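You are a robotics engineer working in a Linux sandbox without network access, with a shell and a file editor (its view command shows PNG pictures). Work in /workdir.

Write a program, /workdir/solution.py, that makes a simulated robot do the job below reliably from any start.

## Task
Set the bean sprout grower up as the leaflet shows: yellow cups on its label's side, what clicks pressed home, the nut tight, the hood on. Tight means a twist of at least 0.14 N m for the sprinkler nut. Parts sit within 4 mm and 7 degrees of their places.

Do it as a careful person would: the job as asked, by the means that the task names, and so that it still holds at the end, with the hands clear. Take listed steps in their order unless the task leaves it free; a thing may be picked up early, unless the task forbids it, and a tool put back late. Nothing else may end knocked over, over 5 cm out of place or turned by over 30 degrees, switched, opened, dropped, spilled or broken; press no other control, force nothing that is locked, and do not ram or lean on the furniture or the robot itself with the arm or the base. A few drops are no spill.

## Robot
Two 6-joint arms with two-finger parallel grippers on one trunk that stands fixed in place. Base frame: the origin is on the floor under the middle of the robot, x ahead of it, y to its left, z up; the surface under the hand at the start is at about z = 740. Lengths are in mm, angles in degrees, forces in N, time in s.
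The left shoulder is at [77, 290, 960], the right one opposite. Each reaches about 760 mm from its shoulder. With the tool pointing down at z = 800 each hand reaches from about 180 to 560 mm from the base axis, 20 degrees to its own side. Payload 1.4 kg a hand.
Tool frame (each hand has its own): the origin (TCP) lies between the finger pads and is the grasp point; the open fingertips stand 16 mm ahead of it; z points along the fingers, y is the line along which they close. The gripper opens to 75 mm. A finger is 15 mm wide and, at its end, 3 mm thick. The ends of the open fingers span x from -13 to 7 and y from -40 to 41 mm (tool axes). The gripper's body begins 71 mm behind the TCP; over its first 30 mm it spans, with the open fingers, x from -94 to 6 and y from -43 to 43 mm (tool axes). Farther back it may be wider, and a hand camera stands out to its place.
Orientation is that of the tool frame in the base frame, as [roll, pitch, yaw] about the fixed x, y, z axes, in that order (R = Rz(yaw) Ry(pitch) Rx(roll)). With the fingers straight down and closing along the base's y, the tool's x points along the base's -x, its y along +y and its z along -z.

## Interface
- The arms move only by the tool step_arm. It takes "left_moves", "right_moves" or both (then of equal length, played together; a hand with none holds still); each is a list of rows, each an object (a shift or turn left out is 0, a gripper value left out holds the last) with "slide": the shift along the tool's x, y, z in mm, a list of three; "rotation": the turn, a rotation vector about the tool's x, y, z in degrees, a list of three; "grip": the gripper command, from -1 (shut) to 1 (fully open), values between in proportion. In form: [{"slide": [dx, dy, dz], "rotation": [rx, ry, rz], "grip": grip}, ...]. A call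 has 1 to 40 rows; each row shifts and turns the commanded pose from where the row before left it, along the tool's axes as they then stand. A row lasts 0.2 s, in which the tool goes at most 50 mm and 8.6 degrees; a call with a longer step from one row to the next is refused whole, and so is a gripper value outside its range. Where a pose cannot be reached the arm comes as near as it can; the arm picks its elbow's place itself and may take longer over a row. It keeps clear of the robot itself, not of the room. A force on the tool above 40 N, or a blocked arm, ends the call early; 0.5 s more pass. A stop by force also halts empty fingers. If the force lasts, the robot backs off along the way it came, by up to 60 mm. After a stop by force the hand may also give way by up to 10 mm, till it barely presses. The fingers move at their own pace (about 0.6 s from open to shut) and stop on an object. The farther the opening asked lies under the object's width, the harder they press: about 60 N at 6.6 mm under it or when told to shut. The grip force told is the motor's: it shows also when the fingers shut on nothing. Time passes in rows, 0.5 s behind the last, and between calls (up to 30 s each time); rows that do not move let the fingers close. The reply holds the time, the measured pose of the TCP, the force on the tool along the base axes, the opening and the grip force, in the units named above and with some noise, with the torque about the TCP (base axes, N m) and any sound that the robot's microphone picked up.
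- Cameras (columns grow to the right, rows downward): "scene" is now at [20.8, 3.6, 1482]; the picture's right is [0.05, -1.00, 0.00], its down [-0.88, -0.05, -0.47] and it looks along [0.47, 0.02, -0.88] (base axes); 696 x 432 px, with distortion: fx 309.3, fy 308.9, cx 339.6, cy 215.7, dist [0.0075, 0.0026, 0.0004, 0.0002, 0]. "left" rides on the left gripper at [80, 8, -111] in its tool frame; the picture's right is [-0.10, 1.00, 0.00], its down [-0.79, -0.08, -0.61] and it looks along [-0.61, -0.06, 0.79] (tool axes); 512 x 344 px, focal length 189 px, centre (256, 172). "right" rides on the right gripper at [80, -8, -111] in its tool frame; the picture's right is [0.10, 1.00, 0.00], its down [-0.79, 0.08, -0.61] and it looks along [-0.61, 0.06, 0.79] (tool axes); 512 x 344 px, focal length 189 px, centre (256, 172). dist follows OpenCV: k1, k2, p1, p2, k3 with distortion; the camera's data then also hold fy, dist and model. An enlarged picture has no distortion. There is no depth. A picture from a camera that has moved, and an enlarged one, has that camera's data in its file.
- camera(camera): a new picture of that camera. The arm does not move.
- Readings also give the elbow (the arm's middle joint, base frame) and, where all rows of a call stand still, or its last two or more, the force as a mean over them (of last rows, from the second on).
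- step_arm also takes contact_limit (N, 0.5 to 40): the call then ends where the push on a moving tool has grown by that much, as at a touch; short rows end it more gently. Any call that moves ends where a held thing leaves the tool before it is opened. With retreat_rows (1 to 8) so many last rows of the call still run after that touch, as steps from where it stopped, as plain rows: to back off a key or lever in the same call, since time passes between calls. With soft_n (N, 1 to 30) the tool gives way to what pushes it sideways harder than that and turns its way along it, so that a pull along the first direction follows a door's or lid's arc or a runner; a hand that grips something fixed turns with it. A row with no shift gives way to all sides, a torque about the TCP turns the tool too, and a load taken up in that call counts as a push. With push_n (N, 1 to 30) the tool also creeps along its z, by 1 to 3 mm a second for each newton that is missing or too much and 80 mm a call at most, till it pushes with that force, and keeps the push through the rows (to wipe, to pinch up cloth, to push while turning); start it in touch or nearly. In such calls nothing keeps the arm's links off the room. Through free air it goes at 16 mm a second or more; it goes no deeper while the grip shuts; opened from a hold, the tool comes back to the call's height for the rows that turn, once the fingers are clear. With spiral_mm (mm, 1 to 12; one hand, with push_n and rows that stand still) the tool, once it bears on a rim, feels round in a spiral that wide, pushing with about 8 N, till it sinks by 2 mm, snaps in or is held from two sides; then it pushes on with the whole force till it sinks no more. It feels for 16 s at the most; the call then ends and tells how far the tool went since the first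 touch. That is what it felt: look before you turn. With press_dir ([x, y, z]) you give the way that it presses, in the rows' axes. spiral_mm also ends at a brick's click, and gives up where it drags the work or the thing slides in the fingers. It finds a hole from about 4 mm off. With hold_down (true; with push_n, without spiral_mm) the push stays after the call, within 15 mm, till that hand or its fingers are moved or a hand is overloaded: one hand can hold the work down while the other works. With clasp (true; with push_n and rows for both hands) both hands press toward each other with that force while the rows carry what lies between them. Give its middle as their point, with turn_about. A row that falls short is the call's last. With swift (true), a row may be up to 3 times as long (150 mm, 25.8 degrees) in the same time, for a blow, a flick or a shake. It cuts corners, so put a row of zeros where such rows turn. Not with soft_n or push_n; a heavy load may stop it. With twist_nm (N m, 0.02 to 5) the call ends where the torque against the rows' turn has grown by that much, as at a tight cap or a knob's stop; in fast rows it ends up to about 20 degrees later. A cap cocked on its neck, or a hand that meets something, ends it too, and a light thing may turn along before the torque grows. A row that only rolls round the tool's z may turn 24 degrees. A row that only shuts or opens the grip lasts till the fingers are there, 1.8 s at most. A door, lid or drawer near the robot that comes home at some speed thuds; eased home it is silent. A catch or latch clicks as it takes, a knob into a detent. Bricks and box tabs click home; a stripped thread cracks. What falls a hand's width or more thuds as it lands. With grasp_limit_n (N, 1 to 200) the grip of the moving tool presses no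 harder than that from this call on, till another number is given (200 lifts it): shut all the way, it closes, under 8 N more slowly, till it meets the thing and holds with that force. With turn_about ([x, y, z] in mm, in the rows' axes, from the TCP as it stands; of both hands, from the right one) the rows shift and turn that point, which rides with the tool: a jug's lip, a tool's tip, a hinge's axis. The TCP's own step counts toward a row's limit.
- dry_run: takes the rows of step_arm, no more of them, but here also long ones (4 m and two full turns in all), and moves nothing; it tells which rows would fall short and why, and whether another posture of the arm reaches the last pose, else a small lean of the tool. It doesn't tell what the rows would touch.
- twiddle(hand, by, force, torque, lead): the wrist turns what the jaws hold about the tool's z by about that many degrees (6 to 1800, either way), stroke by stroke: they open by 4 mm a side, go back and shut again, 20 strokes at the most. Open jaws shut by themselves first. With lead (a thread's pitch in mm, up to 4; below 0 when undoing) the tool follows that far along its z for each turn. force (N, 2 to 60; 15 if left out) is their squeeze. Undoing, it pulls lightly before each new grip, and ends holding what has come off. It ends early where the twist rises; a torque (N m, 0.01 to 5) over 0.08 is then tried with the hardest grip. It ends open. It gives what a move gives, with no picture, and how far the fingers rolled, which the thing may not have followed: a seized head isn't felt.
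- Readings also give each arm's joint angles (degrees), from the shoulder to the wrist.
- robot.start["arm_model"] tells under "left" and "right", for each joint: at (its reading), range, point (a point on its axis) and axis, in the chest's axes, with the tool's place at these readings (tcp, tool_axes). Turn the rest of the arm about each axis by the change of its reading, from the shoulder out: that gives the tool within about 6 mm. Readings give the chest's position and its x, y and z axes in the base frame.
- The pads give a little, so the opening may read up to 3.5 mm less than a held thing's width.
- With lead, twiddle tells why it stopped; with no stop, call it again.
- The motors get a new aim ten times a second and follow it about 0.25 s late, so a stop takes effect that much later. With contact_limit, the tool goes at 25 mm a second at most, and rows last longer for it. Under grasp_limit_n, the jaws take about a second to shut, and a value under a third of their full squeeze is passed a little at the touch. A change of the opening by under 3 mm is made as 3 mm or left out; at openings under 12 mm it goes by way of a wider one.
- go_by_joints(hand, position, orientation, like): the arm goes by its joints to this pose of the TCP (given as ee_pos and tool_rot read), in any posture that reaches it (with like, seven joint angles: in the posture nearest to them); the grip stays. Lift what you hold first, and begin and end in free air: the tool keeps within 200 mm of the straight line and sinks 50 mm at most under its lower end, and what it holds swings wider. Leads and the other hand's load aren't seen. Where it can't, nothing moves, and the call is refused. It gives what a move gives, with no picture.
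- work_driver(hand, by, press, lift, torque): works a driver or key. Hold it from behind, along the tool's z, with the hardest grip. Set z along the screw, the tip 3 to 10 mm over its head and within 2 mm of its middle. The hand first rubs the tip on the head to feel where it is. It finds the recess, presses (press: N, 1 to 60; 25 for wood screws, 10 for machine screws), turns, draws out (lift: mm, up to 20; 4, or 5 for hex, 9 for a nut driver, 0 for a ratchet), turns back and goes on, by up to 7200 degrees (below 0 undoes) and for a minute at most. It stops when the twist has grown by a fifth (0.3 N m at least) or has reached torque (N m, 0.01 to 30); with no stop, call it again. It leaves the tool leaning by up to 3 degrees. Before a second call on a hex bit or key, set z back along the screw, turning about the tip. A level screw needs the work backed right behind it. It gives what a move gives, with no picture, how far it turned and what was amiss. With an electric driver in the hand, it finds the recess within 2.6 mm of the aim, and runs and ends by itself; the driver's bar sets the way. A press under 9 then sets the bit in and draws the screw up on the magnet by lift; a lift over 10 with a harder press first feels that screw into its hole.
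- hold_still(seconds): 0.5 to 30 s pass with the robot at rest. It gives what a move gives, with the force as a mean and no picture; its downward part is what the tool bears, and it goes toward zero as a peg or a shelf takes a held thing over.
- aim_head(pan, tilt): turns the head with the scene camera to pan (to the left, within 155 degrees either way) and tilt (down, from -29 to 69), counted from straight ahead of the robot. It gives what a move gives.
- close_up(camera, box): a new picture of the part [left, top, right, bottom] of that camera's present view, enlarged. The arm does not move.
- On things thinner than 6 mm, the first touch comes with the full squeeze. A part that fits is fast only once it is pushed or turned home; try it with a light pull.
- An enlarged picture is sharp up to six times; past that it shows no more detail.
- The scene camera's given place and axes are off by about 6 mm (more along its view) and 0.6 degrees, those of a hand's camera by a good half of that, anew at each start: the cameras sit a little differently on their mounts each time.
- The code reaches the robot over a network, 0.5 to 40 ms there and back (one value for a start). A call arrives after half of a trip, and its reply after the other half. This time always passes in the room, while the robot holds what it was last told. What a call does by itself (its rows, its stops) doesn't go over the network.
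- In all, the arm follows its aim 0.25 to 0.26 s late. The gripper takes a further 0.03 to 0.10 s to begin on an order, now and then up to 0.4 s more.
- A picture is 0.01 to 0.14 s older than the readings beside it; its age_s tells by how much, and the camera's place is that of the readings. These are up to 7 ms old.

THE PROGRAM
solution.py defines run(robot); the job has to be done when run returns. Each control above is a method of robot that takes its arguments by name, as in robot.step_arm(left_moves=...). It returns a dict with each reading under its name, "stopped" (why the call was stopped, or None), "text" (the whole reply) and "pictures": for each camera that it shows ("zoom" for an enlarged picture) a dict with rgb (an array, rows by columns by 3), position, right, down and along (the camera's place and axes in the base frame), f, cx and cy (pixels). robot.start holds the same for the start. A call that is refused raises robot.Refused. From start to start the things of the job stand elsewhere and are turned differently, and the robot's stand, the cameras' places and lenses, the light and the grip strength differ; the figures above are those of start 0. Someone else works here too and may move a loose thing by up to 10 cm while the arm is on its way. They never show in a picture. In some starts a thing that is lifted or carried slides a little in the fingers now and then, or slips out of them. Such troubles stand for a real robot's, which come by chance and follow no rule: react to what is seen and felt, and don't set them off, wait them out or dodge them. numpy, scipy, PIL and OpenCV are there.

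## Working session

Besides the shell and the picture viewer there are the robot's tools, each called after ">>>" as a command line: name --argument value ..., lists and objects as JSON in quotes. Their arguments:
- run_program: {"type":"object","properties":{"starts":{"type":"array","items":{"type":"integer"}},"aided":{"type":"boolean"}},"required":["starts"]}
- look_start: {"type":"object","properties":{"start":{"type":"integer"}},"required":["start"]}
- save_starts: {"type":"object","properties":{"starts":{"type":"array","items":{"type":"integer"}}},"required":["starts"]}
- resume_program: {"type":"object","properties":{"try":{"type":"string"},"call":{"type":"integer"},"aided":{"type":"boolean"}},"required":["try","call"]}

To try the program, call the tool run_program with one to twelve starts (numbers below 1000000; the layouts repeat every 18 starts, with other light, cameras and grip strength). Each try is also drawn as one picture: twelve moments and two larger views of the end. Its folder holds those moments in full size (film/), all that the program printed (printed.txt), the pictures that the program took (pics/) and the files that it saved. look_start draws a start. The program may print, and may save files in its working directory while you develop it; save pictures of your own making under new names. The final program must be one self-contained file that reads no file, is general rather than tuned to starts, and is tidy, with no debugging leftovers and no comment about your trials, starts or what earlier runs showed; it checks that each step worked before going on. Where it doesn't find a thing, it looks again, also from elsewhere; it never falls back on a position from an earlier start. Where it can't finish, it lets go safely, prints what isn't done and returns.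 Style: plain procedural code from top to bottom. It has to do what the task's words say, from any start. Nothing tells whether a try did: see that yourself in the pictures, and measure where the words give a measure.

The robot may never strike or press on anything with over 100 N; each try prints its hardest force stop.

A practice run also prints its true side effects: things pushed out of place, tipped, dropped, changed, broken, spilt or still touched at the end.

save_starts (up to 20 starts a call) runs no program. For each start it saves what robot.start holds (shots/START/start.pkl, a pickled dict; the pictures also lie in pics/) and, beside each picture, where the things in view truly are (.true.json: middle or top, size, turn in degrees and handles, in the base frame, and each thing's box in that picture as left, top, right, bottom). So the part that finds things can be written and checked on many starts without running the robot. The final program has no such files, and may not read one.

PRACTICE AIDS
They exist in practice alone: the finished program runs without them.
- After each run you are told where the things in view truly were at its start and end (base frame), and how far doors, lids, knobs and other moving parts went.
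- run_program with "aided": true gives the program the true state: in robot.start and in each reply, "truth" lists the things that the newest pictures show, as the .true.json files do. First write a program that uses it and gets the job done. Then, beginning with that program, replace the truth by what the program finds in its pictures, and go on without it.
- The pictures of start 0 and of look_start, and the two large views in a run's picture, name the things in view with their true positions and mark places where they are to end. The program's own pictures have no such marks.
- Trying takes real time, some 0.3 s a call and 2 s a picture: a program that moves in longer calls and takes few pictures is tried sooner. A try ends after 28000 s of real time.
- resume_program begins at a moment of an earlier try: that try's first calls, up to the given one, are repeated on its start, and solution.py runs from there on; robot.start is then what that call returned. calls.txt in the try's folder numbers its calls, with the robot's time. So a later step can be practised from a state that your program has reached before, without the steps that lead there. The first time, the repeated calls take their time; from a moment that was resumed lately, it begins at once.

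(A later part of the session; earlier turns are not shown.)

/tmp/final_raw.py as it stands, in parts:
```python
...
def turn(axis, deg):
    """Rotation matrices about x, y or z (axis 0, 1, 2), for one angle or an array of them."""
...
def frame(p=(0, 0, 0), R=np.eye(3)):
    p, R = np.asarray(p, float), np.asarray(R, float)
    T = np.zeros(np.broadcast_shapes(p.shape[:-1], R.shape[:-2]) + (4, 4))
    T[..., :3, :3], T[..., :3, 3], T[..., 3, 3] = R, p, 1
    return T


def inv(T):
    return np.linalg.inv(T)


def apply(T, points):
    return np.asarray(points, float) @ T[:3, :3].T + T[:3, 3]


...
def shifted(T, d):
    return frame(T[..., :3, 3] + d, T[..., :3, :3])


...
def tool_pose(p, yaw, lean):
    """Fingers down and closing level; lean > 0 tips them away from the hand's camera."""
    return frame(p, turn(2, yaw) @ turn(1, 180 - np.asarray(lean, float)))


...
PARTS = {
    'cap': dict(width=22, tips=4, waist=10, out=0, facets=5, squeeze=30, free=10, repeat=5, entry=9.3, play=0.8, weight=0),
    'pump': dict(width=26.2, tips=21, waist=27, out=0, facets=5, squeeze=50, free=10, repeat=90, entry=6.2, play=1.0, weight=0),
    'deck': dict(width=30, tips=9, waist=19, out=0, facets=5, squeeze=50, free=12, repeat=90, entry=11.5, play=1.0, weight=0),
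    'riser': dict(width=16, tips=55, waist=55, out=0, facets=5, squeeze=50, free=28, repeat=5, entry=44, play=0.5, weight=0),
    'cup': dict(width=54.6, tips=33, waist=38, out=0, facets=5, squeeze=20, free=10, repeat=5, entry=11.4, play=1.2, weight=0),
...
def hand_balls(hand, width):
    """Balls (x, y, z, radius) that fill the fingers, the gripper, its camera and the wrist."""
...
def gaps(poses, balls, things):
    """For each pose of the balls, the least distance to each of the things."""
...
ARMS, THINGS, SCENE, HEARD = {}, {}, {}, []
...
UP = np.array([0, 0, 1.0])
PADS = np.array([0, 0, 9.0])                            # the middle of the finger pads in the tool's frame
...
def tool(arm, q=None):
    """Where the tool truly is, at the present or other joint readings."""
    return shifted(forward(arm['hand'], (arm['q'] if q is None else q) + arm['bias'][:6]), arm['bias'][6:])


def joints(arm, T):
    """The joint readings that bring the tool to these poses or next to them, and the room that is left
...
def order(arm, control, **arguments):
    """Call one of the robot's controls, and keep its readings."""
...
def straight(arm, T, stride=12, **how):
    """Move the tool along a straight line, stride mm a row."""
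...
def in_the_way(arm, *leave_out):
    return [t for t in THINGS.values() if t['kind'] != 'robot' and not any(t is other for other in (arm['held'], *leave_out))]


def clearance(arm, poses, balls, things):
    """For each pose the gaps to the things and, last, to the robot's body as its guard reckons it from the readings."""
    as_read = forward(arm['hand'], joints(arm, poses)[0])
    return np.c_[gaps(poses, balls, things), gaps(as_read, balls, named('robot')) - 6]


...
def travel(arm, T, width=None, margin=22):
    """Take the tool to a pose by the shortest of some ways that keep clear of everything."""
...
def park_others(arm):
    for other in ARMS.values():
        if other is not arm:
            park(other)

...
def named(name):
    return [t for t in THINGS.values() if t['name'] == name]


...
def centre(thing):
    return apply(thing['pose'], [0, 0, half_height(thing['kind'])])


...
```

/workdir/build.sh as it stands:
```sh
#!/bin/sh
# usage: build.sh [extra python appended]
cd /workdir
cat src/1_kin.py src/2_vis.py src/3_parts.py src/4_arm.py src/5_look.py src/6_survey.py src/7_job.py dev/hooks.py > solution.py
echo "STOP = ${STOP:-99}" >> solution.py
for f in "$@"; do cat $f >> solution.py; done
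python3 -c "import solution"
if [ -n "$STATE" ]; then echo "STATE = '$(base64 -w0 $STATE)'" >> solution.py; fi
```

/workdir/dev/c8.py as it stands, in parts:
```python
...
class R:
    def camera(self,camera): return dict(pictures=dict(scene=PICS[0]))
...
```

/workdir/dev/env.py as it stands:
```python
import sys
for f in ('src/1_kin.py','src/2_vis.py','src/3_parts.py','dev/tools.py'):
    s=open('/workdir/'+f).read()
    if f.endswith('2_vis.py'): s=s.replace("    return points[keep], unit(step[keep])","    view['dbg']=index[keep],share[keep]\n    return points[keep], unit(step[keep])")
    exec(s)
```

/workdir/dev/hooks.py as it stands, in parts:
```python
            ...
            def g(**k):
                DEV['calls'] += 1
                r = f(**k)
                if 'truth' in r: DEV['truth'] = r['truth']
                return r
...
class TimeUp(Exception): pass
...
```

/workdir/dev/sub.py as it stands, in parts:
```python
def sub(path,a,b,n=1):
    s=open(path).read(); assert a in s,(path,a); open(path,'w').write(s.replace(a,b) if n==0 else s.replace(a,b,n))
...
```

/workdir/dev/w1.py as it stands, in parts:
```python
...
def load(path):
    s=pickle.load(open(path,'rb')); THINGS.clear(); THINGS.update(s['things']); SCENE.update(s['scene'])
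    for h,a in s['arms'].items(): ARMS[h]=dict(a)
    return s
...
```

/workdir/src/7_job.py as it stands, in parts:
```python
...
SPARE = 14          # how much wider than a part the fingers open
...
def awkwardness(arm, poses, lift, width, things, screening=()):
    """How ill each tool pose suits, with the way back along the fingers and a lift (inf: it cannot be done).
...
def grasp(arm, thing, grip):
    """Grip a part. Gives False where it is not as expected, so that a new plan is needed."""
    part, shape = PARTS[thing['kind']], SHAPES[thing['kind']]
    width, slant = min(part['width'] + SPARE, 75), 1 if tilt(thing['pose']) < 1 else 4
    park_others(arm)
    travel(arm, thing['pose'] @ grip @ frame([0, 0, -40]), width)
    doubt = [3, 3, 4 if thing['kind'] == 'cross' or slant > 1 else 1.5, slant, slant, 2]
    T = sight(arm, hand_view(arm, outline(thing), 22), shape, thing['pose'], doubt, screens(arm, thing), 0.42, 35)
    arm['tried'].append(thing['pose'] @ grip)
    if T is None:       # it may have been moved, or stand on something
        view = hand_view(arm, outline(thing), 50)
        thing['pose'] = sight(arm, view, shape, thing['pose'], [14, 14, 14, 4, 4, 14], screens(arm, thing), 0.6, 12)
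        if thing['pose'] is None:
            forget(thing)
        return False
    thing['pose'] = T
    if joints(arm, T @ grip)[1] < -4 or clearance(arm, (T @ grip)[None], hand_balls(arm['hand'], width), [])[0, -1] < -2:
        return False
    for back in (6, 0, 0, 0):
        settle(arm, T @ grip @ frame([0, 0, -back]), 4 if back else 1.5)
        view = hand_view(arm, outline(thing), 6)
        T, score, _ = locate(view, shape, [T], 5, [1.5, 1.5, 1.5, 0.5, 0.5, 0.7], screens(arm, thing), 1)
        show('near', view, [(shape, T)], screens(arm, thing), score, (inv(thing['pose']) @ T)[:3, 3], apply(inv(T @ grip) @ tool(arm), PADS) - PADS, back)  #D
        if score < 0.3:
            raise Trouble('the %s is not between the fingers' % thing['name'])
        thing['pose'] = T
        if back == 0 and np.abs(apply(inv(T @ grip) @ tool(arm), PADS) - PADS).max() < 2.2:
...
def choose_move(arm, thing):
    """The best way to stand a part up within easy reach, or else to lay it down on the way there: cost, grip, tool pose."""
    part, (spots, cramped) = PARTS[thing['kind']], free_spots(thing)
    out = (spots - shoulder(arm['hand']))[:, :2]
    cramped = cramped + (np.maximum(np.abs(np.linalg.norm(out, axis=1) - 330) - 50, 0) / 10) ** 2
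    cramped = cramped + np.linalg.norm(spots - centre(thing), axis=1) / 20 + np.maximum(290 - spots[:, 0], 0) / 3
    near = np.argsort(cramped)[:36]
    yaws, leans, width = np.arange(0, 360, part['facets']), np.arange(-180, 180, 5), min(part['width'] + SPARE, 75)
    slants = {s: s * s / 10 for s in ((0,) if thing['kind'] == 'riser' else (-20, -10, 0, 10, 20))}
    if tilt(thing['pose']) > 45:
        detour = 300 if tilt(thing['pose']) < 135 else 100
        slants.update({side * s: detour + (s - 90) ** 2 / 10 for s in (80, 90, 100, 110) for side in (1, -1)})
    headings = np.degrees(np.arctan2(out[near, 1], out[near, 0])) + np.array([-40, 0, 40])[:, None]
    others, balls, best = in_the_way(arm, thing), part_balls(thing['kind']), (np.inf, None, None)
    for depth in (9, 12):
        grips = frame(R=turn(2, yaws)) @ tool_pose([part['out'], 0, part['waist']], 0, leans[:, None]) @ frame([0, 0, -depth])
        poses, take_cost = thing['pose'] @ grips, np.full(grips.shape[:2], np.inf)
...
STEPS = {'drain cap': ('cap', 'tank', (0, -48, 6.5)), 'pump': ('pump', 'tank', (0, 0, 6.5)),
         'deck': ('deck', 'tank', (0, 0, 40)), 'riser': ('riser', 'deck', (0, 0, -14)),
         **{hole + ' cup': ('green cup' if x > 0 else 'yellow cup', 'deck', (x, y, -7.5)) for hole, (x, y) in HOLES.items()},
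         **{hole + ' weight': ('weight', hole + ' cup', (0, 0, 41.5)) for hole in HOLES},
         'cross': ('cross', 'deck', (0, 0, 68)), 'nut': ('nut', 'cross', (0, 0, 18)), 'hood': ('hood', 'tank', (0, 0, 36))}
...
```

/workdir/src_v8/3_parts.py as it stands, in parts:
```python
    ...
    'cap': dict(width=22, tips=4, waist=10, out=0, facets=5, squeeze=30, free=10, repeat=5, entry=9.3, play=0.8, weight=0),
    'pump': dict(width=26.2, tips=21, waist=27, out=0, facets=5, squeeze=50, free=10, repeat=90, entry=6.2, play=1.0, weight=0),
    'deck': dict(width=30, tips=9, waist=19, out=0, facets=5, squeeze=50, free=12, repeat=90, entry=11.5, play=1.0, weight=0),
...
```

```bash
cd /workdir && grep -m2 "stock" runs/056_start179/trace.txt | grep -o "riser[^;]*;\|holder[^;]*;\|pump[^;]*;"; cat > /tmp/t.py <<'EOF'
exec(open('/workdir/dev/env.py').read())
for f in ('4_arm','5_look','6_survey','7_job'): exec(open('/workdir/src/%s.py'%f).read())
import pickle
np.set_printoptions(precision=1, suppress=True, linewidth=200)
DEV={}
def note(*a): print(*a)
s=pickle.load(open(sys.argv[1],'rb')); THINGS.update(s['things']); SCENE.update(s['scene']); SCENE['lens']['tone']=np.float32(SCENE['lens']['tone'])
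for h,a in s['arms'].items(): ARMS[h]=dict(a,robot=None)
arm=ARMS['left']; thing=named('pump')[0]
cost,grip,down=choose_move(arm,thing)
def glide(arm,path,**k):
    P=tool(arm,np.array(path)); th=in_the_way(arm); g=gaps(P,hand_balls('left',40),th)
    for q,T,gg in zip(path,P,g): print(q, T[:3,3], apply(T,[90,9,-121]), th[gg.argmin()]['name'], '%.0f'%gg.min())
def relax(arm): pass
print(tool(arm)[:3,3], arm['bias'])
travel(arm, thing['pose']@grip@frame([0,0,-40]), 40)
print({k:centre(t).round() for k,t in THINGS.items() if t['kind'] in ('riser','holder','board','basket')})
EOF
python3 /tmp/t.py runs/056_start179/state_0087_drain_cap.pkl
```

```text
riser [501, 408, 803] 0;
pump [737, 421, 755] 0;
riser [501, 408, 803] 0;
move left pump 245 (np.int64(55), 0, np.int64(55), 12, np.float64(224.9519887811716)) [352.3 533.9 773.9]
[ 230.   480.1 1019.8] [ -0.7  -0.4  -0.   -3.3   0.9   3.5 -10.3   1.4  -2.6]
travel left [694.9 413.8 796.9] len 593 lack 0.0
[ 38.8   3.2  92.1  87.4  -0.  -41.8] [ 230.   480.1 1019.8] [ 139.6  486.8 1140.5] table 99
[ 36.6   7.1  89.4  82.   -0.1 -38.9] [ 266.2  492.  1011. ] [ 168.4  492.6 1126.2] table 99
[ 34.4  11.   86.8  76.6  -0.2 -35.9] [ 303.4  501.3 1002.2] [ 198.4  496.6 1110.7] table 99
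[ 32.3  14.9  84.1  71.2  -0.2 -33. ] [341.4 507.9 993.2] [ 229.5  498.8 1094.2] table 99
[ 30.1  18.8  81.5  65.8  -0.3 -30.1] [379.9 511.6 984.2] [ 261.3  498.8 1076.8] table 99
[ 27.9  22.8  78.8  60.4  -0.4 -27.1] [418.6 512.4 975.1] [ 293.7  496.8 1058.6] table 99
[ 25.8  26.7  76.1  54.9  -0.5 -24.2] [457.2 510.2 966.1] [ 326.5  492.5 1039.7] table 99
[ 23.6  30.6  73.5  49.5  -0.6 -21.2] [495.3 505.  957.1] [ 359.5  486.  1020.4] table 99
[ 21.4  34.5  70.8  44.1  -0.6 -18.3] [532.6 496.8 948.3] [ 392.3  477.  1000.8] table 99
[ 19.3  38.5  68.2  38.7  -0.7 -15.4] [568.7 485.7 939.6] [424.8 465.7 980.9] table 99
[ 17.1  42.4  65.5  33.3  -0.8 -12.4] [603.3 471.7 931.1] [456.5 452.  961.1] basket 97
[15.  46.3 62.8 27.9 -0.9 -9.5] [636.1 454.9 922.8] [487.4 436.  941.3] riser 72
[12.8 50.2 60.2 22.5 -0.9 -6.5] [666.7 435.5 914.7] [516.9 417.7 921.8] riser 50
[10.6 54.1 57.5 17.1 -1.  -3.6] [694.9 413.8 906.9] [544.8 397.1 902.6] riser 45
[10.6 57.2 60.4 11.2 -1.  -3.6] [698.1 414.3 869.9] [548.  397.6 865.6] riser 29
[10.6 60.2 63.3  5.2 -1.  -3.6] [698.1 414.3 833.2] [548.  397.6 828.9] riser 24
[10.6 62.  65.   1.7 -1.  -3.6] [696.6 414.  811.4] [546.5 397.4 807. ] riser 22
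[10.6 62.8 65.9  0.  -1.  -3.6] [695.5 413.8 801.2] [545.4 397.2 796.9] riser 21
[10.6 63.2 66.2 -0.7 -1.  -3.6] [694.9 413.8 796.9] [544.8 397.1 792.6] riser 21
{'board': array([470.,  45., 749.]), 'basket': array([690., 596., 782.]), 'riser': array([501., 408., 803.]), 'holder': array([501., 408., 759.])}
```

```bash
cd /workdir && cat > /tmp/x.py <<'EOF'
def restage(things):
    arm, thing = ARMS['left'], things[0]
    cost, grip, down = choose_move(arm, thing)
    park_others(arm)
    def tp(tag):
        r = arm['robot'].camera(camera='scene')
        note(tag, [(t['name'], t['centre'], t['yaw']) for t in r['truth'] if 'pump' in t['name'] or 'pipe' in t['name']], tool(arm)[:3, 3], arm['q'])
    travel(arm, shifted(thing['pose'] @ grip @ frame([0, 0, -40]), 110 * UP), 40)
    tp('far')
    travel(arm, thing['pose'] @ grip @ frame([0, 0, -40]), 40)
    tp('near')
    order(arm, 'hold_still', seconds=1)
    tp('near')
    raise TimeUp()
EOF
STATE=$(ls runs/056_start179/state_*drain_cap.pkl) ./build.sh /tmp/x.py; grep -l "chi" runs/05[036]_start*/trace.txt | while read f; do grep -H -E "sight 0\.[0-9]+ .*\[14\." $f | cut -c1-110; done
```

```text
runs/050_start102/trace.txt:[713 1196s] v280 sight 0.32 [  3.61 -18.95   5.95] [-1.53 -4.57 16.89] [14.37 14.2
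runs/050_start98/trace.txt:[166 239s] v081 sight 0.13 [14.36 -1.81 10.82] [-0.56  1.46  1.51] [4.32 3.7  2.68 
runs/050_start98/trace.txt:[167 239s] v082 sight 0.39 [62.83 -9.8   7.69] [ -0.84   3.95 -18.9 ] [14.34 14.17 
runs/053_start158/trace.txt:[671 1130s] v267 sight 0.48 [-28.85   3.5   -3.63] [-3.55 -0.81  0.19] [14.4  14.2
runs/053_start162/trace.txt:[124 210s] v055 sight 0.65 [54.2  18.33 -2.71] [0.53 0.63 0.11] [14.36 14.14 14.18
runs/053_start163/trace.txt:[241 385s] v108 sight 0.80 [ 64.07 -14.84  -2.86] [1.55 0.86 6.55] [14.39 14.31 14
runs/053_start163/trace.txt:[573 958s] v237 sight 0.67 [ 5.16 15.42 14.83] [-13.28  17.89 -25.44] [14.14 14.19
runs/053_start163/trace.txt:[680 1199s] v263 sight 0.56 [23.67 21.15 16.99] [-7.91  9.87  5.02] [14.14 14.2  1
runs/053_start163/trace.txt:[730 1318s] v276 sight 0.61 [ 23.8  -25.82  34.23] [-10.33   7.12 -15.26] [14.14 1
runs/053_start163/trace.txt:[759 1385s] v283 sight 0.56 [12.59 19.24 22.49] [-7.42  5.57  6.26] [14.14 14.19 1
runs/056_start169/trace.txt:[91 143s] v043 sight 0.37 [ 11.42 -26.39  47.17] [ 0.57 -1.01 -6.62] [14.64 14.84 
runs/056_start170/trace.txt:[126 188s] v055 sight 0.25 [-29.94  33.16 -14.48] [0.69 3.18 0.57] [14.31 14.15 14
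runs/056_start175/trace.txt:[211 328s] v096 sight 0.46 [57.1  29.14  4.02] [ 0.47  2.33 16.5 ] [14.34 14.15 14
runs/056_start179/trace.txt:[92 148s] v045 sight 0.64 [ 18.44 -54.18  -0.87] [0.98 1.5  5.21] [14.38 14.91 14.
runs/056_start181/trace.txt:[79 130s] v042 sight 0.75 [ 50.89 -43.29  -2.2 ] [ 0.79 -0.52 -3.71] [14.45 14.71 
```

>>> resume_program --try "056_start179" --call 87 --aided true

```text
start 179: the program ran to its end; ended at 150 s after 8 calls; force stops 0; side effects: none; picture: runs/058_start179/film.png
truly, at the start (base frame, mm): cup deck middle [530.0, 275.0, 764.0], turned -90.0 degrees; soybean cup middle [338.0, 365.0, 776.0], turned -67.0 degrees; bean weight middle [313.0, 271.0, 764.0], turned -62.0 degrees; soybean cup middle [355.0, -110.0, 776.0], turned -90.0 degrees; bean weight middle [355.0, 128.0, 764.0], turned -90.0 degrees; mung bean cup middle [355.0, -200.0, 776.0], turned -90.0 degrees; bean weight middle [304.0, 2.0, 764.0], turned 14.0 degrees; mung bean cup middle [443.0, 481.0, 772.0], turned 21.0 degrees; bean weight middle [371.0, -34.0, 764.0], turned -87.0 degrees; sprinkler cross middle [355.0, -305.0, 762.0], turned -90.0 degrees; smoked hood middle [530.0, -172.0, 813.0], turned -90.0 degrees; drain cap middle [583.0, -313.0, 759.0], turned -94.0 degrees; water pump middle [737.0, 425.0, 755.0], turned -20.0 degrees; riser pipe middle [500.0, 412.0, 802.0], turned -90.0 degrees; sprinkler nut middle [590.0, -371.0, 751.0], turned -152.0 degrees
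truly, at the end (base frame, mm): cup deck middle [530.0, 275.0, 764.0], turned -90.0 degrees; soybean cup middle [338.0, 365.0, 776.0], turned -67.0 degrees; bean weight middle [313.0, 271.0, 764.0], turned -62.0 degrees; soybean cup middle [355.0, -110.0, 776.0], turned -90.0 degrees; bean weight middle [355.0, 128.0, 764.0], turned -90.0 degrees; mung bean cup middle [355.0, -200.0, 776.0], turned -90.0 degrees; bean weight middle [304.0, 2.0, 764.0], turned 14.0 degrees; mung bean cup middle [443.0, 481.0, 772.0], turned 21.0 degrees; bean weight middle [371.0, -34.0, 764.0], turned -87.0 degrees; sprinkler cross middle [355.0, -305.0, 762.0], turned -90.0 degrees; smoked hood middle [530.0, -172.0, 813.0], turned -90.0 degrees; drain cap middle [530.0, 2.0, 765.0], turned 169.0 degrees; water pump middle [792.0, 426.0, 755.0], turned -20.0 degrees; riser pipe middle [500.0, 412.0, 802.0], turned -90.0 degrees; sprinkler nut middle [590.0, -371.0, 751.0], turned -152.0 degrees; blue shorts middle [670.0, 591.0, 777.0], its own corners (two of the hem, then the upper outer ends) [[659.0, 546.0, 745.0], [789.0, 555.0, 745.0], [788.0, 659.0, 750.0], [640.0, 685.0, 746.0]], the middle of its top edge [745.0, 612.0, 745.0], 18% lying open
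dev time limit
```

```bash
cd /workdir && cut -c1-260 runs/058_start179/trace.txt
```

```text
[87 0s] ===== pump
[87 0s] plan left pump cost inf lean 35 [736.91 420.96 740.11]
[87 0s] move left pump 245 (np.int64(55), 0, np.int64(55), 12, np.float64(224.9519887811716)) [352.32 533.86 773.88]
[87 0s] travel right [ 230. -480. 1020.] len 672 lack 0.0
[89 142s] travel left [694.93 413.75 906.94] len 483 lack 0.0
[91 146s] far [('water pump', [737.0, 425.0, 755.0], -20.0), ('riser pipe', [500.0, 412.0, 802.0], -90.0)] [693.   413.78 905.04] [10.67 54.22 57.3  17.91 -1.08 -3.6 ]
[91 146s] travel left [694.93 413.75 796.94] len 108 lack 0.0
[93 149s] near [('water pump', [792.0, 426.0, 755.0], -20.0), ('riser pipe', [500.0, 412.0, 802.0], -90.0)] [695.46 413.67 799.04] [10.68 63.16 65.53  0.26 -1.2  -3.32]
[95 150s] near [('water pump', [792.0, 426.0, 755.0], -20.0), ('riser pipe', [500.0, 412.0, 802.0], -90.0)] [695.38 413.58 798.62] [10.66 63.23 65.43  0.39 -1.19 -3.32]
```

```bash
cd /workdir && cat > /tmp/t2.py <<'EOF'
import json,glob,numpy as np,re
seen={}
for f in sorted(glob.glob('shots/*/pics/*scene*.true.json')):
    s=int(f.split('/')[1]); 
    if s%18 in seen: continue
    d=json.load(open(f)); d=d if isinstance(d,list) else d.get('things',d)
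    out=[]
    for t in d:
        c=t.get('centre') or t.get('middle')
        if c is None or not any(k in t['name'] for k in ('cup','weight','cross','hood','cap','pump','riser','nut')): continue
        r=min(np.hypot(c[0]-60,c[1]-y) for y in (300,-300))
        if r>575: out.append('%s %.0f'%(t['name'],r))
    seen[s%18]=out
for k in sorted(seen): print(k,seen[k])
ms=[]
for f in glob.glob('runs/056_start*/trace.txt'):
    L=open(f).read().split('\n')
    for a,b in zip(L,L[1:]):
        if ' near ' in a and ' width ' in b:
            m=np.array(re.findall(r'\[([^\]]*)\]',a)[-1].split(),float); ms.append((np.abs(m).max(),f[14:17],m,b.split()[-1]))
ms.sort(key=lambda x:-x[0]); print(len(ms)); [print(m) for m in ms[:12]]
EOF
python3 /tmp/t2.py
```

```text
0 []
1 []
2 []
3 []
4 []
5 []
6 ['drain cap 611', 'water pump 607']
7 []
8 []
9 []
10 []
11 []
12 []
13 []
14 []
15 []
16 ['water pump 685']
17 ['water pump 688']
166
(np.float64(17.8), '178', array([17.8 , -6.69, -5.1 ]), '0.0')
(np.float64(7.84), '178', array([-5.72,  0.59, -7.84]), '0.0')
(np.float64(3.97), '166', array([-2.24, -3.97,  3.16]), '52.4')
(np.float64(3.56), '168', array([ 3.56,  0.75, -1.04]), '10.9')
(np.float64(2.18), '168', array([-0.84, -2.18, -0.25]), '16.6')
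(np.float64(2.18), '165', array([-0.6 , -2.12, -2.18]), '23.7')
(np.float64(2.15), '165', array([ 0.17,  2.15, -0.3 ]), '18.9')
(np.float64(2.09), '167', array([-2.09,  0.09, -1.25]), '53.5')
(np.float64(2.09), '169', array([1.18, 0.68, 2.09]), '27.7')
(np.float64(2.09), '181', array([1.12, 2.09, 0.35]), '52.8')
(np.float64(2.07), '166', array([-0.92, -2.07, -0.64]), '26.8')
(np.float64(2.06), '166', array([-0.06, -2.06, -0.12]), '16.6')
```

```bash
cd /workdir && cat > /tmp/t3.py <<'EOF'
exec(open('/workdir/dev/env.py').read())
for f in ('4_arm','5_look','6_survey','7_job'): exec(open('/workdir/src/%s.py'%f).read())
import pickle,glob
np.set_printoptions(precision=1, suppress=True, linewidth=200)
DEV={}
def note(*a): print(*a)
for st in ('056_start178','056_start179','053_start160','053_start161'):
    THINGS.clear()
    s=pickle.load(open(glob.glob('runs/%s/state_*drain_cap.pkl'%st)[0],'rb')); THINGS.update(s['things']); SCENE.update(s['scene']); SCENE['lens']['tone']=np.float32(SCENE['lens']['tone'])
    for h,a in s['arms'].items(): ARMS[h]=dict(a,robot=None)
    arm=ARMS['left']; thing=named('pump')[0]; part=PARTS['pump']; others=in_the_way(arm,thing)
    print(st, thing['pose'][:3,3], arm['bias'])
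    yaws=np.arange(0,360,5)
    for lean in (47.5,50,52.5,55,57.5,60):
        for up in (0,2):
            grips=frame(R=turn(2,yaws))@tool_pose([0,0,27+up],0,lean)@frame([0,0,-12]); P=thing['pose']@grips
            c=awkwardness(arm,P,18,40,others+[thing],others); k=c.argmin()
            if not np.isfinite(c[k]): k=joints(arm,P)[1].argmax()
            q,room=joints(arm,P[k]); g=gaps(P[k][None],hand_balls('left',40),others+[thing])[0]
            print(lean,up,'cost %.0f room %.1f'%(c[k],room),q,{(others+[thing])[i]['name']:round(g[i],1) for i in np.flatnonzero(g<14)})
EOF
python3 /tmp/t3.py 2>&1 | sed 's/np.float64//g'
```

```text
056_start178 [744.3 306.2 740. ] [-0.2 -0.3 -0.  -2.2 -1.  -3.4 -5.2  3.7 -1.6]
47.5 0 cost 603 room -2.5 [ 0.8 82.9 26.3 25.8 -1.1  1.4] {'pump': (1.5)}
47.5 2 cost 570 room -2.5 [ 0.8 82.7 26.2 26.1 -1.1  1.4] {'pump': (3.5)}
50 0 cost 197 room 1.9 [ 0.8 77.8 38.4 16.4 -1.2  1.5] {'deck': (13.0), 'pump': (1.4)}
50 2 cost 163 room 1.9 [ 0.8 77.6 38.4 16.6 -1.2  1.5] {'pump': (3.4)}
52.5 0 cost 179 room 6.1 [ 0.9 74.9 46.   9.1 -1.3  1.6] {'board': (10.6), 'deck': (6.0), 'pump': (1.4)}
52.5 2 cost 119 room 6.1 [ 0.9 74.7 46.   9.4 -1.3  1.6] {'board': (12.6), 'deck': (8.0), 'pump': (3.4)}
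55 0 cost 242 room 3.5 [  5.   77.6  41.5  11.6 -20.9 -12.9] {'table': (12.6), 'board': (3.6), 'deck': (8.9), 'pump': (1.4)}
55 2 cost 168 room 3.5 [  5.   77.4  41.5  11.8 -20.9 -12.9] {'board': (5.6), 'deck': (10.2), 'pump': (3.4)}
57.5 0 cost inf room 13.8 [ 0.9 71.6 56.6 -3.2 -1.5  1.8] {'table': (5.6), 'board': (-3.4), 'deck': (-8.0), 'pump': (1.4)}
57.5 2 cost inf room 13.8 [ 0.9 71.4 56.7 -3.  -1.5  1.8] {'table': (7.6), 'board': (-1.4), 'deck': (-6.0), 'pump': (3.4)}
60 0 cost inf room 17.3 [ 1.  70.7 60.7 -8.8 -1.6  1.9] {'table': (-1.4), 'board': (-10.4), 'deck': (-15.0), 'pump': (1.5)}
60 2 cost inf room 17.3 [ 1.  70.5 60.7 -8.6 -1.6  1.9] {'table': (0.6), 'board': (-8.4), 'deck': (-13.0), 'pump': (3.5)}
056_start179 [736.9 421.  740.1] [ -0.7  -0.4  -0.   -3.3   0.9   3.5 -10.3   1.4  -2.6]
47.5 0 cost inf room -6.4 [10.6 83.9 24.  28.3 -1.  -3.6] {'pump': (1.5)}
47.5 2 cost inf room -6.4 [10.6 83.7 24.  28.5 -1.  -3.6] {'pump': (3.5)}
50 0 cost 552 room -2.0 [10.6 82.8 28.  22.9 -1.  -3.6] {'pump': (1.4)}
50 2 cost 519 room -2.0 [10.6 82.6 28.  23.1 -1.  -3.6] {'pump': (3.4)}
52.5 0 cost 172 room 2.2 [10.6 78.3 39.  13.9 -1.  -3.6] {'board': (10.7), 'pump': (1.4)}
52.5 2 cost 132 room 2.2 [10.6 78.1 39.  14.2 -1.  -3.6] {'board': (12.7), 'pump': (3.4)}
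55 0 cost 210 room 6.2 [10.6 75.7 46.1  6.9 -1.  -3.6] {'table': (12.7), 'board': (3.7), 'pump': (1.4)}
55 2 cost 142 room 6.2 [10.6 75.5 46.1  7.1 -1.  -3.6] {'board': (5.7), 'pump': (3.4)}
57.5 0 cost inf room 9.9 [10.6 74.  51.6  0.6 -1.  -3.6] {'table': (5.7), 'board': (-3.3), 'pump': (1.4)}
57.5 2 cost inf room 9.9 [10.6 73.8 51.6  0.8 -1.  -3.6] {'table': (7.7), 'board': (-1.3), 'pump': (3.4)}
60 0 cost inf room 13.4 [10.6 72.8 56.1 -5.2 -1.  -3.6] {'table': (-1.3), 'board': (-10.3), 'pump': (1.5)}
60 2 cost inf room 13.4 [10.6 72.6 56.2 -5.  -1.  -3.6] {'table': (0.7), 'board': (-8.3), 'pump': (3.5)}
053_start160 [745.6 300.1 739.7] [-0.5 -0.2 -0.1 -2.5 -1.5 -3.3 -5.3  3.2 -1.9]
47.5 0 cost inf room -3.2 [ 0.6 84.  24.  27.4 -0.3  1.7] {'pump': (1.5)}
47.5 2 cost inf room -3.2 [ 0.6 83.8 24.  27.6 -0.3  1.7] {'pump': (3.5)}
50 0 cost 260 room 1.2 [ 0.6 78.4 36.9 17.5 -0.4  1.7] {'deck': (13.0), 'pump': (1.4)}
50 2 cost 226 room 1.2 [ 0.6 78.2 36.9 17.7 -0.4  1.7] {'pump': (3.4)}
52.5 0 cost 184 room 5.4 [ 0.6 75.4 44.9 10.1 -0.5  1.8] {'board': (10.3), 'deck': (6.1), 'pump': (1.4)}
52.5 2 cost 123 room 5.4 [ 0.6 75.2 44.9 10.3 -0.5  1.8] {'board': (12.3), 'deck': (8.1), 'pump': (3.4)}
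55 0 cost 249 room 3.0 [  4.7  78.   40.6  12.3 -20.  -12.7] {'table': (12.3), 'board': (3.3), 'deck': (9.2), 'pump': (1.4)}
55 2 cost 174 room 3.0 [  4.7  77.8  40.6  12.5 -20.  -12.7] {'board': (5.3), 'deck': (10.4), 'pump': (3.4)}
57.5 0 cost inf room 13.1 [ 0.7 72.  55.8 -2.4 -0.6  1.9] {'table': (5.3), 'board': (-3.7), 'deck': (-7.9), 'pump': (1.4)}
57.5 2 cost inf room 13.1 [ 0.7 71.7 55.8 -2.2 -0.6  1.9] {'table': (7.3), 'board': (-1.7), 'deck': (-5.9), 'pump': (3.4)}
60 0 cost inf room 16.6 [ 0.7 71.  59.9 -8.1 -0.7  2. ] {'table': (-1.7), 'board': (-10.7), 'deck': (-14.9), 'pump': (1.5)}
60 2 cost inf room 16.6 [ 0.7 70.8 60.  -7.9 -0.7  2. ] {'table': (0.3), 'board': (-8.7), 'deck': (-12.9), 'pump': (3.5)}
053_start161 [736.2 413.  739.9] [-1.2 -0.3 -0.2 -3.1  0.9  3.9 -7.7 -1.7 -2. ]
47.5 0 cost inf room -4.4 [10.6 84.  24.  28.1 -0.4 -3.4] {'pump': (1.5)}
47.5 2 cost inf room -4.4 [10.6 83.8 24.  28.3 -0.4 -3.4] {'pump': (3.5)}
50 0 cost 367 room 0.0 [10.6 79.9 34.2 19.5 -0.4 -3.4] {'pump': (1.4)}
50 2 cost 333 room 0.0 [10.6 79.7 34.2 19.8 -0.4 -3.4] {'pump': (3.4)}
52.5 0 cost 156 room 4.2 [10.6 76.5 42.9 11.7 -0.4 -3.5] {'board': (10.5), 'pump': (1.4)}
52.5 2 cost 116 room 4.2 [10.6 76.2 42.9 11.9 -0.4 -3.5] {'board': (12.5), 'pump': (3.4)}
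55 0 cost 203 room 8.2 [10.6 74.3 49.3  5.  -0.3 -3.5] {'table': (12.5), 'board': (3.5), 'pump': (1.4)}
55 2 cost 134 room 8.2 [10.6 74.  49.3  5.3 -0.3 -3.5] {'board': (5.5), 'pump': (3.4)}
57.5 0 cost inf room 11.9 [10.6 72.8 54.4 -1.1 -0.3 -3.5] {'table': (5.5), 'board': (-3.5), 'pump': (1.4)}
57.5 2 cost inf room 12.0 [10.6 72.5 54.4 -0.8 -0.3 -3.5] {'table': (7.5), 'board': (-1.5), 'pump': (3.4)}
60 0 cost inf room 15.4 [10.6 71.7 58.6 -6.8 -0.3 -3.5] {'table': (-1.5), 'board': (-10.5), 'pump': (1.5)}
60 2 cost inf room 15.4 [10.6 71.5 58.7 -6.6 -0.3 -3.5] {'table': (0.5), 'board': (-8.5), 'pump': (3.5)}
```

```bash
cd /workdir && cp -r src src_v9 && cat > /tmp/e.py <<'EOF'
exec(open('/workdir/dev/sub.py').read())
J='src/7_job.py'
sub(J,"""    travel(arm, thing['pose'] @ grip @ frame([0, 0, -40]), width)
    doubt""","""    travel(arm, thing['pose'] @ grip @ frame([0, 0, -40]), width)
    least_room = np.clip(joints(arm, thing['pose'] @ grip)[1] - 2, -4, 0)
    doubt""")
sub(J,"""    if joints(arm, T @ grip)[1] < -4 or clearance(arm, (T @ grip)[None], hand_balls(arm['hand'], width), [])[0, -1] < -2:
        return False
""","""    to_body = clearance(arm, (T @ grip)[None], hand_balls(arm['hand'], width), [])[0, -1]
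    if joints(arm, T @ grip)[1] < least_room or to_body < -2:
        return False
""")
sub(J,"""        thing['pose'] = T
        if back == 0 and np.abs(apply(inv(T @ grip) @ tool(arm), PADS) - PADS).max() < 2.2:
            break
""","""        thing['pose'], miss = T, np.abs(apply(inv(T @ grip) @ tool(arm), PADS) - PADS).max()
        if back == 0 and miss < 2.2:
            break
    if miss > 4.5:      # closing now would only push it away
        straight(arm, tool(arm) @ frame([0, 0, -40]))
        return False
""")
sub(J,"""    yaws, leans, width = np.arange(0, 360, part['facets']), np.arange(-180, 180, 5), min(part['width'] + SPARE, 75)
""","""    yaws, width = np.arange(0, 360, part['facets']), min(part['width'] + SPARE, 75)
    leans = np.union1d(np.arange(-180, 180, 5), np.arange(45, 60, 2.5))     # far out, a little more lean gives much reach
""")
sub('src/3_parts.py',"width=26.2, tips=21, waist=27","width=26.2, tips=21, waist=28")
EOF
python3 /tmp/e.py && cat > /tmp/x.py <<'EOF'
for _k in list(STEPS)[2:]: STEPS.pop(_k)
EOF
./build.sh /tmp/x.py
```

```text
(no output)
```

>>> run_program --starts '[178,160,161,196,197,214]' --aided true

```text
start 178: the program ran to its end; ended at 218 s after 147 calls; force stops 0; side effects: none; picture: runs/059_start178/film.png
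truly, at the start (base frame, mm): cup deck middle [530.0, 275.0, 764.0], turned -90.0 degrees; soybean cup middle [428.0, 451.0, 776.0], turned 107.0 degrees; bean weight middle [292.0, 229.0, 762.0], turned 5.0 degrees; soybean cup middle [375.0, -108.0, 776.0], turned -118.0 degrees; bean weight middle [329.0, 147.0, 764.0], turned 135.0 degrees; mung bean cup middle [355.0, -200.0, 776.0], turned -90.0 degrees; bean weight middle [395.0, 60.0, 764.0], turned 100.0 degrees; mung bean cup middle [396.0, 346.0, 776.0], turned -118.0 degrees; bean weight middle [355.0, -26.0, 764.0], turned -90.0 degrees; sprinkler cross middle [355.0, -305.0, 762.0], turned -90.0 degrees; smoked hood middle [530.0, -172.0, 813.0], turned -90.0 degrees; drain cap middle [571.0, -322.0, 759.0], turned -36.0 degrees; water pump middle [745.0, 306.0, 755.0], turned -147.0 degrees; riser pipe middle [500.0, 412.0, 802.0], turned -90.0 degrees; sprinkler nut middle [524.0, -345.0, 756.0], turned -99.0 degrees; grey sprouter board middle [470.0, 50.0, 754.0], turned -90.0 degrees
truly, at the end (base frame, mm): cup deck middle [530.0, 275.0, 764.0], turned -90.0 degrees; soybean cup middle [428.0, 451.0, 776.0], turned 107.0 degrees; bean weight middle [292.0, 229.0, 762.0], turned 5.0 degrees; soybean cup middle [375.0, -108.0, 776.0], turned -118.0 degrees; bean weight middle [329.0, 147.0, 764.0], turned 135.0 degrees; mung bean cup middle [355.0, -200.0, 776.0], turned -90.0 degrees; bean weight middle [395.0, 60.0, 764.0], turned 100.0 degrees; mung bean cup middle [396.0, 346.0, 776.0], turned -118.0 degrees; bean weight middle [355.0, -26.0, 764.0], turned -90.0 degrees; sprinkler cross middle [355.0, -305.0, 762.0], turned -90.0 degrees; smoked hood middle [530.0, -172.0, 813.0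], turned -90.0 degrees; drain cap middle [530.0, 2.0, 765.0], turned -53.0 degrees; water pump middle [530.0, 50.0, 770.0], turned -180.0 degrees; riser pipe middle [500.0, 412.0, 802.0], turned -90.0 degrees; sprinkler nut middle [524.0, -345.0, 756.0], turned -99.0 degrees

start 160: the program ran to its end; ended at 193 s after 128 calls; force stops 0; side effects: none; picture: runs/059_start160/film.png
truly, at the start (base frame, mm): cup deck middle [530.0, 275.0, 764.0], turned -90.0 degrees; soybean cup middle [428.0, 451.0, 776.0], turned 107.0 degrees; bean weight middle [292.0, 229.0, 762.0], turned 5.0 degrees; soybean cup middle [375.0, -108.0, 776.0], turned -118.0 degrees; bean weight middle [329.0, 147.0, 764.0], turned 135.0 degrees; mung bean cup middle [355.0, -200.0, 776.0], turned -90.0 degrees; bean weight middle [395.0, 60.0, 764.0], turned 100.0 degrees; mung bean cup middle [396.0, 346.0, 776.0], turned -118.0 degrees; bean weight middle [355.0, -26.0, 764.0], turned -90.0 degrees; sprinkler cross middle [355.0, -305.0, 762.0], turned -90.0 degrees; smoked hood middle [530.0, -172.0, 813.0], turned -90.0 degrees; drain cap middle [571.0, -322.0, 759.0], turned -36.0 degrees; riser pipe middle [500.0, 412.0, 802.0], turned -90.0 degrees; sprinkler nut middle [524.0, -345.0, 756.0], turned -99.0 degrees; grey sprouter board middle [470.0, 50.0, 754.0], turned -90.0 degrees; sprouter tank middle [530.0, 50.0, 774.0], turned -90.0 degrees
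truly, at the end (base frame, mm): cup deck middle [558.0, 287.0, 764.0], turned -90.0 degrees; soybean cup middle [428.0, 451.0, 776.0], turned 107.0 degrees; bean weight middle [292.0, 229.0, 762.0], turned 5.0 degrees; soybean cup middle [375.0, -108.0, 776.0], turned -118.0 degrees; bean weight middle [329.0, 147.0, 764.0], turned 135.0 degrees; mung bean cup middle [355.0, -200.0, 776.0], turned -90.0 degrees; bean weight middle [395.0, 60.0, 764.0], turned 100.0 degrees; mung bean cup middle [396.0, 346.0, 776.0], turned -118.0 degrees; bean weight middle [355.0, -26.0, 764.0], turned -90.0 degrees; sprinkler cross middle [355.0, -305.0, 762.0], turned -90.0 degrees; smoked hood middle [530.0, -172.0, 813.0], turned -90.0 degrees; drain cap middle [530.0, 2.0, 765.0], turned -49.0 degrees; water pump middle [530.0, 50.0, 770.0], turned 180.0 degrees; riser pipe middle [500.0, 412.0, 802.0], turned -90.0 degrees; sprinkler nut middle [524.0, -345.0, 756.0], turned -99.0 degrees

start 161: the program ran to its end; ended at 312 s after 201 calls; force stops 0; side effects: none; picture: runs/059_start161/film.png
truly, at the start (base frame, mm): cup deck middle [530.0, 275.0, 764.0], turned -90.0 degrees; soybean cup middle [338.0, 365.0, 776.0], turned -67.0 degrees; bean weight middle [313.0, 271.0, 764.0], turned -62.0 degrees; soybean cup middle [355.0, -110.0, 776.0], turned -90.0 degrees; bean weight middle [355.0, 128.0, 764.0], turned -90.0 degrees; mung bean cup middle [355.0, -200.0, 776.0], turned -90.0 degrees; bean weight middle [304.0, 2.0, 764.0], turned 14.0 degrees; mung bean cup middle [443.0, 481.0, 772.0], turned 21.0 degrees; bean weight middle [371.0, -34.0, 764.0], turned -87.0 degrees; sprinkler cross middle [355.0, -305.0, 762.0],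 turned -90.0 degrees; smoked hood middle [530.0, -172.0, 813.0], turned -90.0 degrees; drain cap middle [583.0, -313.0, 759.0], turned -94.0 degrees; water pump middle [737.0, 425.0, 755.0], turned -20.0 degrees; riser pipe middle [500.0, 412.0, 802.0], turned -90.0 degrees; sprinkler nut middle [590.0, -371.0, 751.0], turned -152.0 degrees; grey sprouter board middle [470.0, 50.0, 754.0], turned -90.0 degrees
truly, at the end (base frame, mm): cup deck middle [530.0, 275.0, 764.0], turned -90.0 degrees; soybean cup middle [338.0, 365.0, 776.0], turned -67.0 degrees; bean weight middle [313.0, 271.0, 764.0], turned -62.0 degrees; soybean cup middle [355.0, -110.0, 776.0], turned -90.0 degrees; bean weight middle [355.0, 128.0, 764.0], turned -90.0 degrees; mung bean cup middle [355.0, -200.0, 776.0], turned -90.0 degrees; bean weight middle [304.0, 2.0, 764.0], turned 14.0 degrees; mung bean cup middle [443.0, 481.0, 772.0], turned 21.0 degrees; bean weight middle [371.0, -34.0, 764.0], turned -87.0 degrees; sprinkler cross middle [355.0, -305.0, 762.0], turned -90.0 degrees; smoked hood middle [530.0, -172.0, 813.0], turned -90.0 degrees; drain cap middle [530.0, 2.0, 765.0], turned -178.0 degrees; water pump middle [530.0, 50.0, 770.0], turned 0.0 degrees; riser pipe middle [500.0, 412.0, 802.0], turned -90.0 degrees; sprinkler nut middle [590.0, -371.0, 751.0], turned -151.0 degrees

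start 196: the program ran to its end; ended at 209 s after 143 calls; force stops 0; side effects: none; picture: runs/059_start196/film.png
truly, at the start (base frame, mm): cup deck middle [530.0, 275.0, 764.0], turned -90.0 degrees; soybean cup middle [428.0, 451.0, 776.0], turned 107.0 degrees; bean weight middle [292.0, 229.0, 762.0], turned 5.0 degrees; soybean cup middle [375.0, -108.0, 776.0], turned -118.0 degrees; bean weight middle [329.0, 147.0, 764.0], turned 135.0 degrees; mung bean cup middle [355.0, -200.0, 776.0], turned -90.0 degrees; bean weight middle [395.0, 60.0, 764.0], turned 100.0 degrees; mung bean cup middle [396.0, 346.0, 776.0], turned -118.0 degrees; bean weight middle [355.0, -26.0, 764.0], turned -90.0 degrees; sprinkler cross middle [355.0, -305.0, 762.0], turned -90.0 degrees; smoked hood middle [530.0, -172.0, 813.0], turned -90.0 degrees; drain cap middle [571.0, -322.0, 759.0], turned -36.0 degrees; water pump middle [745.0, 306.0, 755.0], turned -147.0 degrees; riser pipe middle [500.0, 412.0, 802.0], turned -90.0 degrees; sprinkler nut middle [524.0, -345.0, 756.0], turned -99.0 degrees; grey sprouter board middle [470.0, 50.0, 754.0], turned -90.0 degrees
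truly, at the end (base frame, mm): cup deck middle [530.0, 275.0, 764.0], turned -90.0 degrees; soybean cup middle [428.0, 451.0, 776.0], turned 107.0 degrees; bean weight middle [292.0, 229.0, 762.0], turned 5.0 degrees; soybean cup middle [375.0, -108.0, 776.0], turned -118.0 degrees; bean weight middle [329.0, 147.0, 764.0], turned 135.0 degrees; mung bean cup middle [355.0, -200.0, 776.0], turned -90.0 degrees; bean weight middle [395.0, 60.0, 764.0], turned 100.0 degrees; mung bean cup middle [396.0, 346.0, 776.0], turned -118.0 degrees; bean weight middle [355.0, -26.0, 764.0], turned -90.0 degrees; sprinkler cross middle [355.0, -305.0, 762.0], turned -90.0 degrees; smoked hood middle [530.0, -172.0, 813.0], turned -90.0 degrees; drain cap middle [530.0, 2.0, 765.0], turned -46.0 degrees; water pump middle [530.0, 50.0, 770.0], turned 180.0 degrees; riser pipe middle [500.0, 412.0, 802.0], turned -90.0 degrees; sprinkler nut middle [524.0, -345.0, 756.0], turned -99.0 degrees

start 197: the program ran to its end; ended at 204 s after 133 calls; force stops 0; side effects: none; picture: runs/059_start197/film.png
truly, at the start (base frame, mm): cup deck middle [530.0, 275.0, 764.0], turned -90.0 degrees; soybean cup middle [338.0, 365.0, 776.0], turned -67.0 degrees; bean weight middle [313.0, 271.0, 764.0], turned -62.0 degrees; soybean cup middle [355.0, -110.0, 776.0], turned -90.0 degrees; bean weight middle [355.0, 128.0, 764.0], turned -90.0 degrees; mung bean cup middle [355.0, -200.0, 776.0], turned -90.0 degrees; bean weight middle [304.0, 2.0, 764.0], turned 15.0 degrees; mung bean cup middle [442.0, 481.0, 772.0], turned 21.0 degrees; bean weight middle [371.0, -34.0, 764.0], turned -87.0 degrees; sprinkler cross middle [355.0, -305.0, 762.0],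 turned -90.0 degrees; smoked hood middle [530.0, -172.0, 813.0], turned -90.0 degrees; drain cap middle [583.0, -313.0, 759.0], turned -94.0 degrees; water pump middle [737.0, 425.0, 755.0], turned -20.0 degrees; riser pipe middle [500.0, 412.0, 802.0], turned -90.0 degrees; sprinkler nut middle [590.0, -371.0, 751.0], turned -152.0 degrees
truly, at the end (base frame, mm): cup deck middle [530.0, 275.0, 764.0], turned -90.0 degrees; soybean cup middle [338.0, 365.0, 776.0], turned -67.0 degrees; bean weight middle [313.0, 271.0, 764.0], turned -62.0 degrees; soybean cup middle [355.0, -110.0, 776.0], turned -90.0 degrees; bean weight middle [355.0, 128.0, 764.0], turned -90.0 degrees; mung bean cup middle [355.0, -200.0, 776.0], turned -90.0 degrees; bean weight middle [304.0, 2.0, 764.0], turned 15.0 degrees; mung bean cup middle [442.0, 481.0, 772.0], turned 21.0 degrees; bean weight middle [371.0, -34.0, 764.0], turned -87.0 degrees; sprinkler cross middle [355.0, -305.0, 762.0], turned -90.0 degrees; smoked hood middle [530.0, -172.0, 813.0], turned -90.0 degrees; drain cap middle [530.0, 2.0, 765.0], turned 174.0 degrees; water pump middle [530.0, 50.0, 770.0], turned 0.0 degrees; riser pipe middle [500.0, 412.0, 802.0], turned -90.0 degrees; sprinkler nut middle [590.0, -371.0, 751.0], turned -152.0 degrees

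start 214: the program ran to its end; ended at 209 s after 141 calls; force stops 0; side effects: none; picture: runs/059_start214/film.png
truly, at the start (base frame, mm): cup deck middle [530.0, 275.0, 764.0], turned -90.0 degrees; soybean cup middle [428.0, 451.0, 776.0], turned 107.0 degrees; bean weight middle [292.0, 229.0, 762.0], turned 5.0 degrees; soybean cup middle [375.0, -108.0, 776.0], turned -118.0 degrees; bean weight middle [329.0, 147.0, 764.0], turned 135.0 degrees; mung bean cup middle [355.0, -200.0, 776.0], turned -90.0 degrees; bean weight middle [395.0, 60.0, 764.0], turned 100.0 degrees; mung bean cup middle [396.0, 346.0, 776.0], turned -118.0 degrees; bean weight middle [355.0, -26.0, 764.0], turned -90.0 degrees; sprinkler cross middle [355.0, -305.0, 762.0], turned -90.0 degrees; smoked hood middle [530.0, -172.0, 813.0], turned -90.0 degrees; drain cap middle [571.0, -322.0, 759.0], turned -36.0 degrees; water pump middle [745.0, 306.0, 755.0], turned -147.0 degrees; riser pipe middle [500.0, 412.0, 802.0], turned -90.0 degrees; sprinkler nut middle [524.0, -345.0, 756.0], turned -99.0 degrees; grey sprouter board middle [470.0, 50.0, 754.0], turned -90.0 degrees
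truly, at the end (base frame, mm): cup deck middle [530.0, 275.0, 764.0], turned -90.0 degrees; soybean cup middle [428.0, 451.0, 776.0], turned 107.0 degrees; bean weight middle [292.0, 229.0, 762.0], turned 5.0 degrees; soybean cup middle [375.0, -108.0, 776.0], turned -118.0 degrees; bean weight middle [329.0, 147.0, 764.0], turned 135.0 degrees; mung bean cup middle [355.0, -200.0, 776.0], turned -90.0 degrees; bean weight middle [395.0, 60.0, 764.0], turned 100.0 degrees; mung bean cup middle [396.0, 346.0, 776.0], turned -118.0 degrees; bean weight middle [355.0, -26.0, 764.0], turned -90.0 degrees; sprinkler cross middle [355.0, -305.0, 762.0], turned -90.0 degrees; smoked hood middle [530.0, -172.0, 813.0], turned -90.0 degrees; drain cap middle [530.0, 2.0, 765.0], turned -45.0 degrees; water pump middle [530.0, 50.0, 770.0], turned 180.0 degrees; riser pipe middle [500.0, 412.0, 802.0], turned -90.0 degrees; sprinkler nut middle [524.0, -345.0, 756.0], turned -99.0 degrees
```

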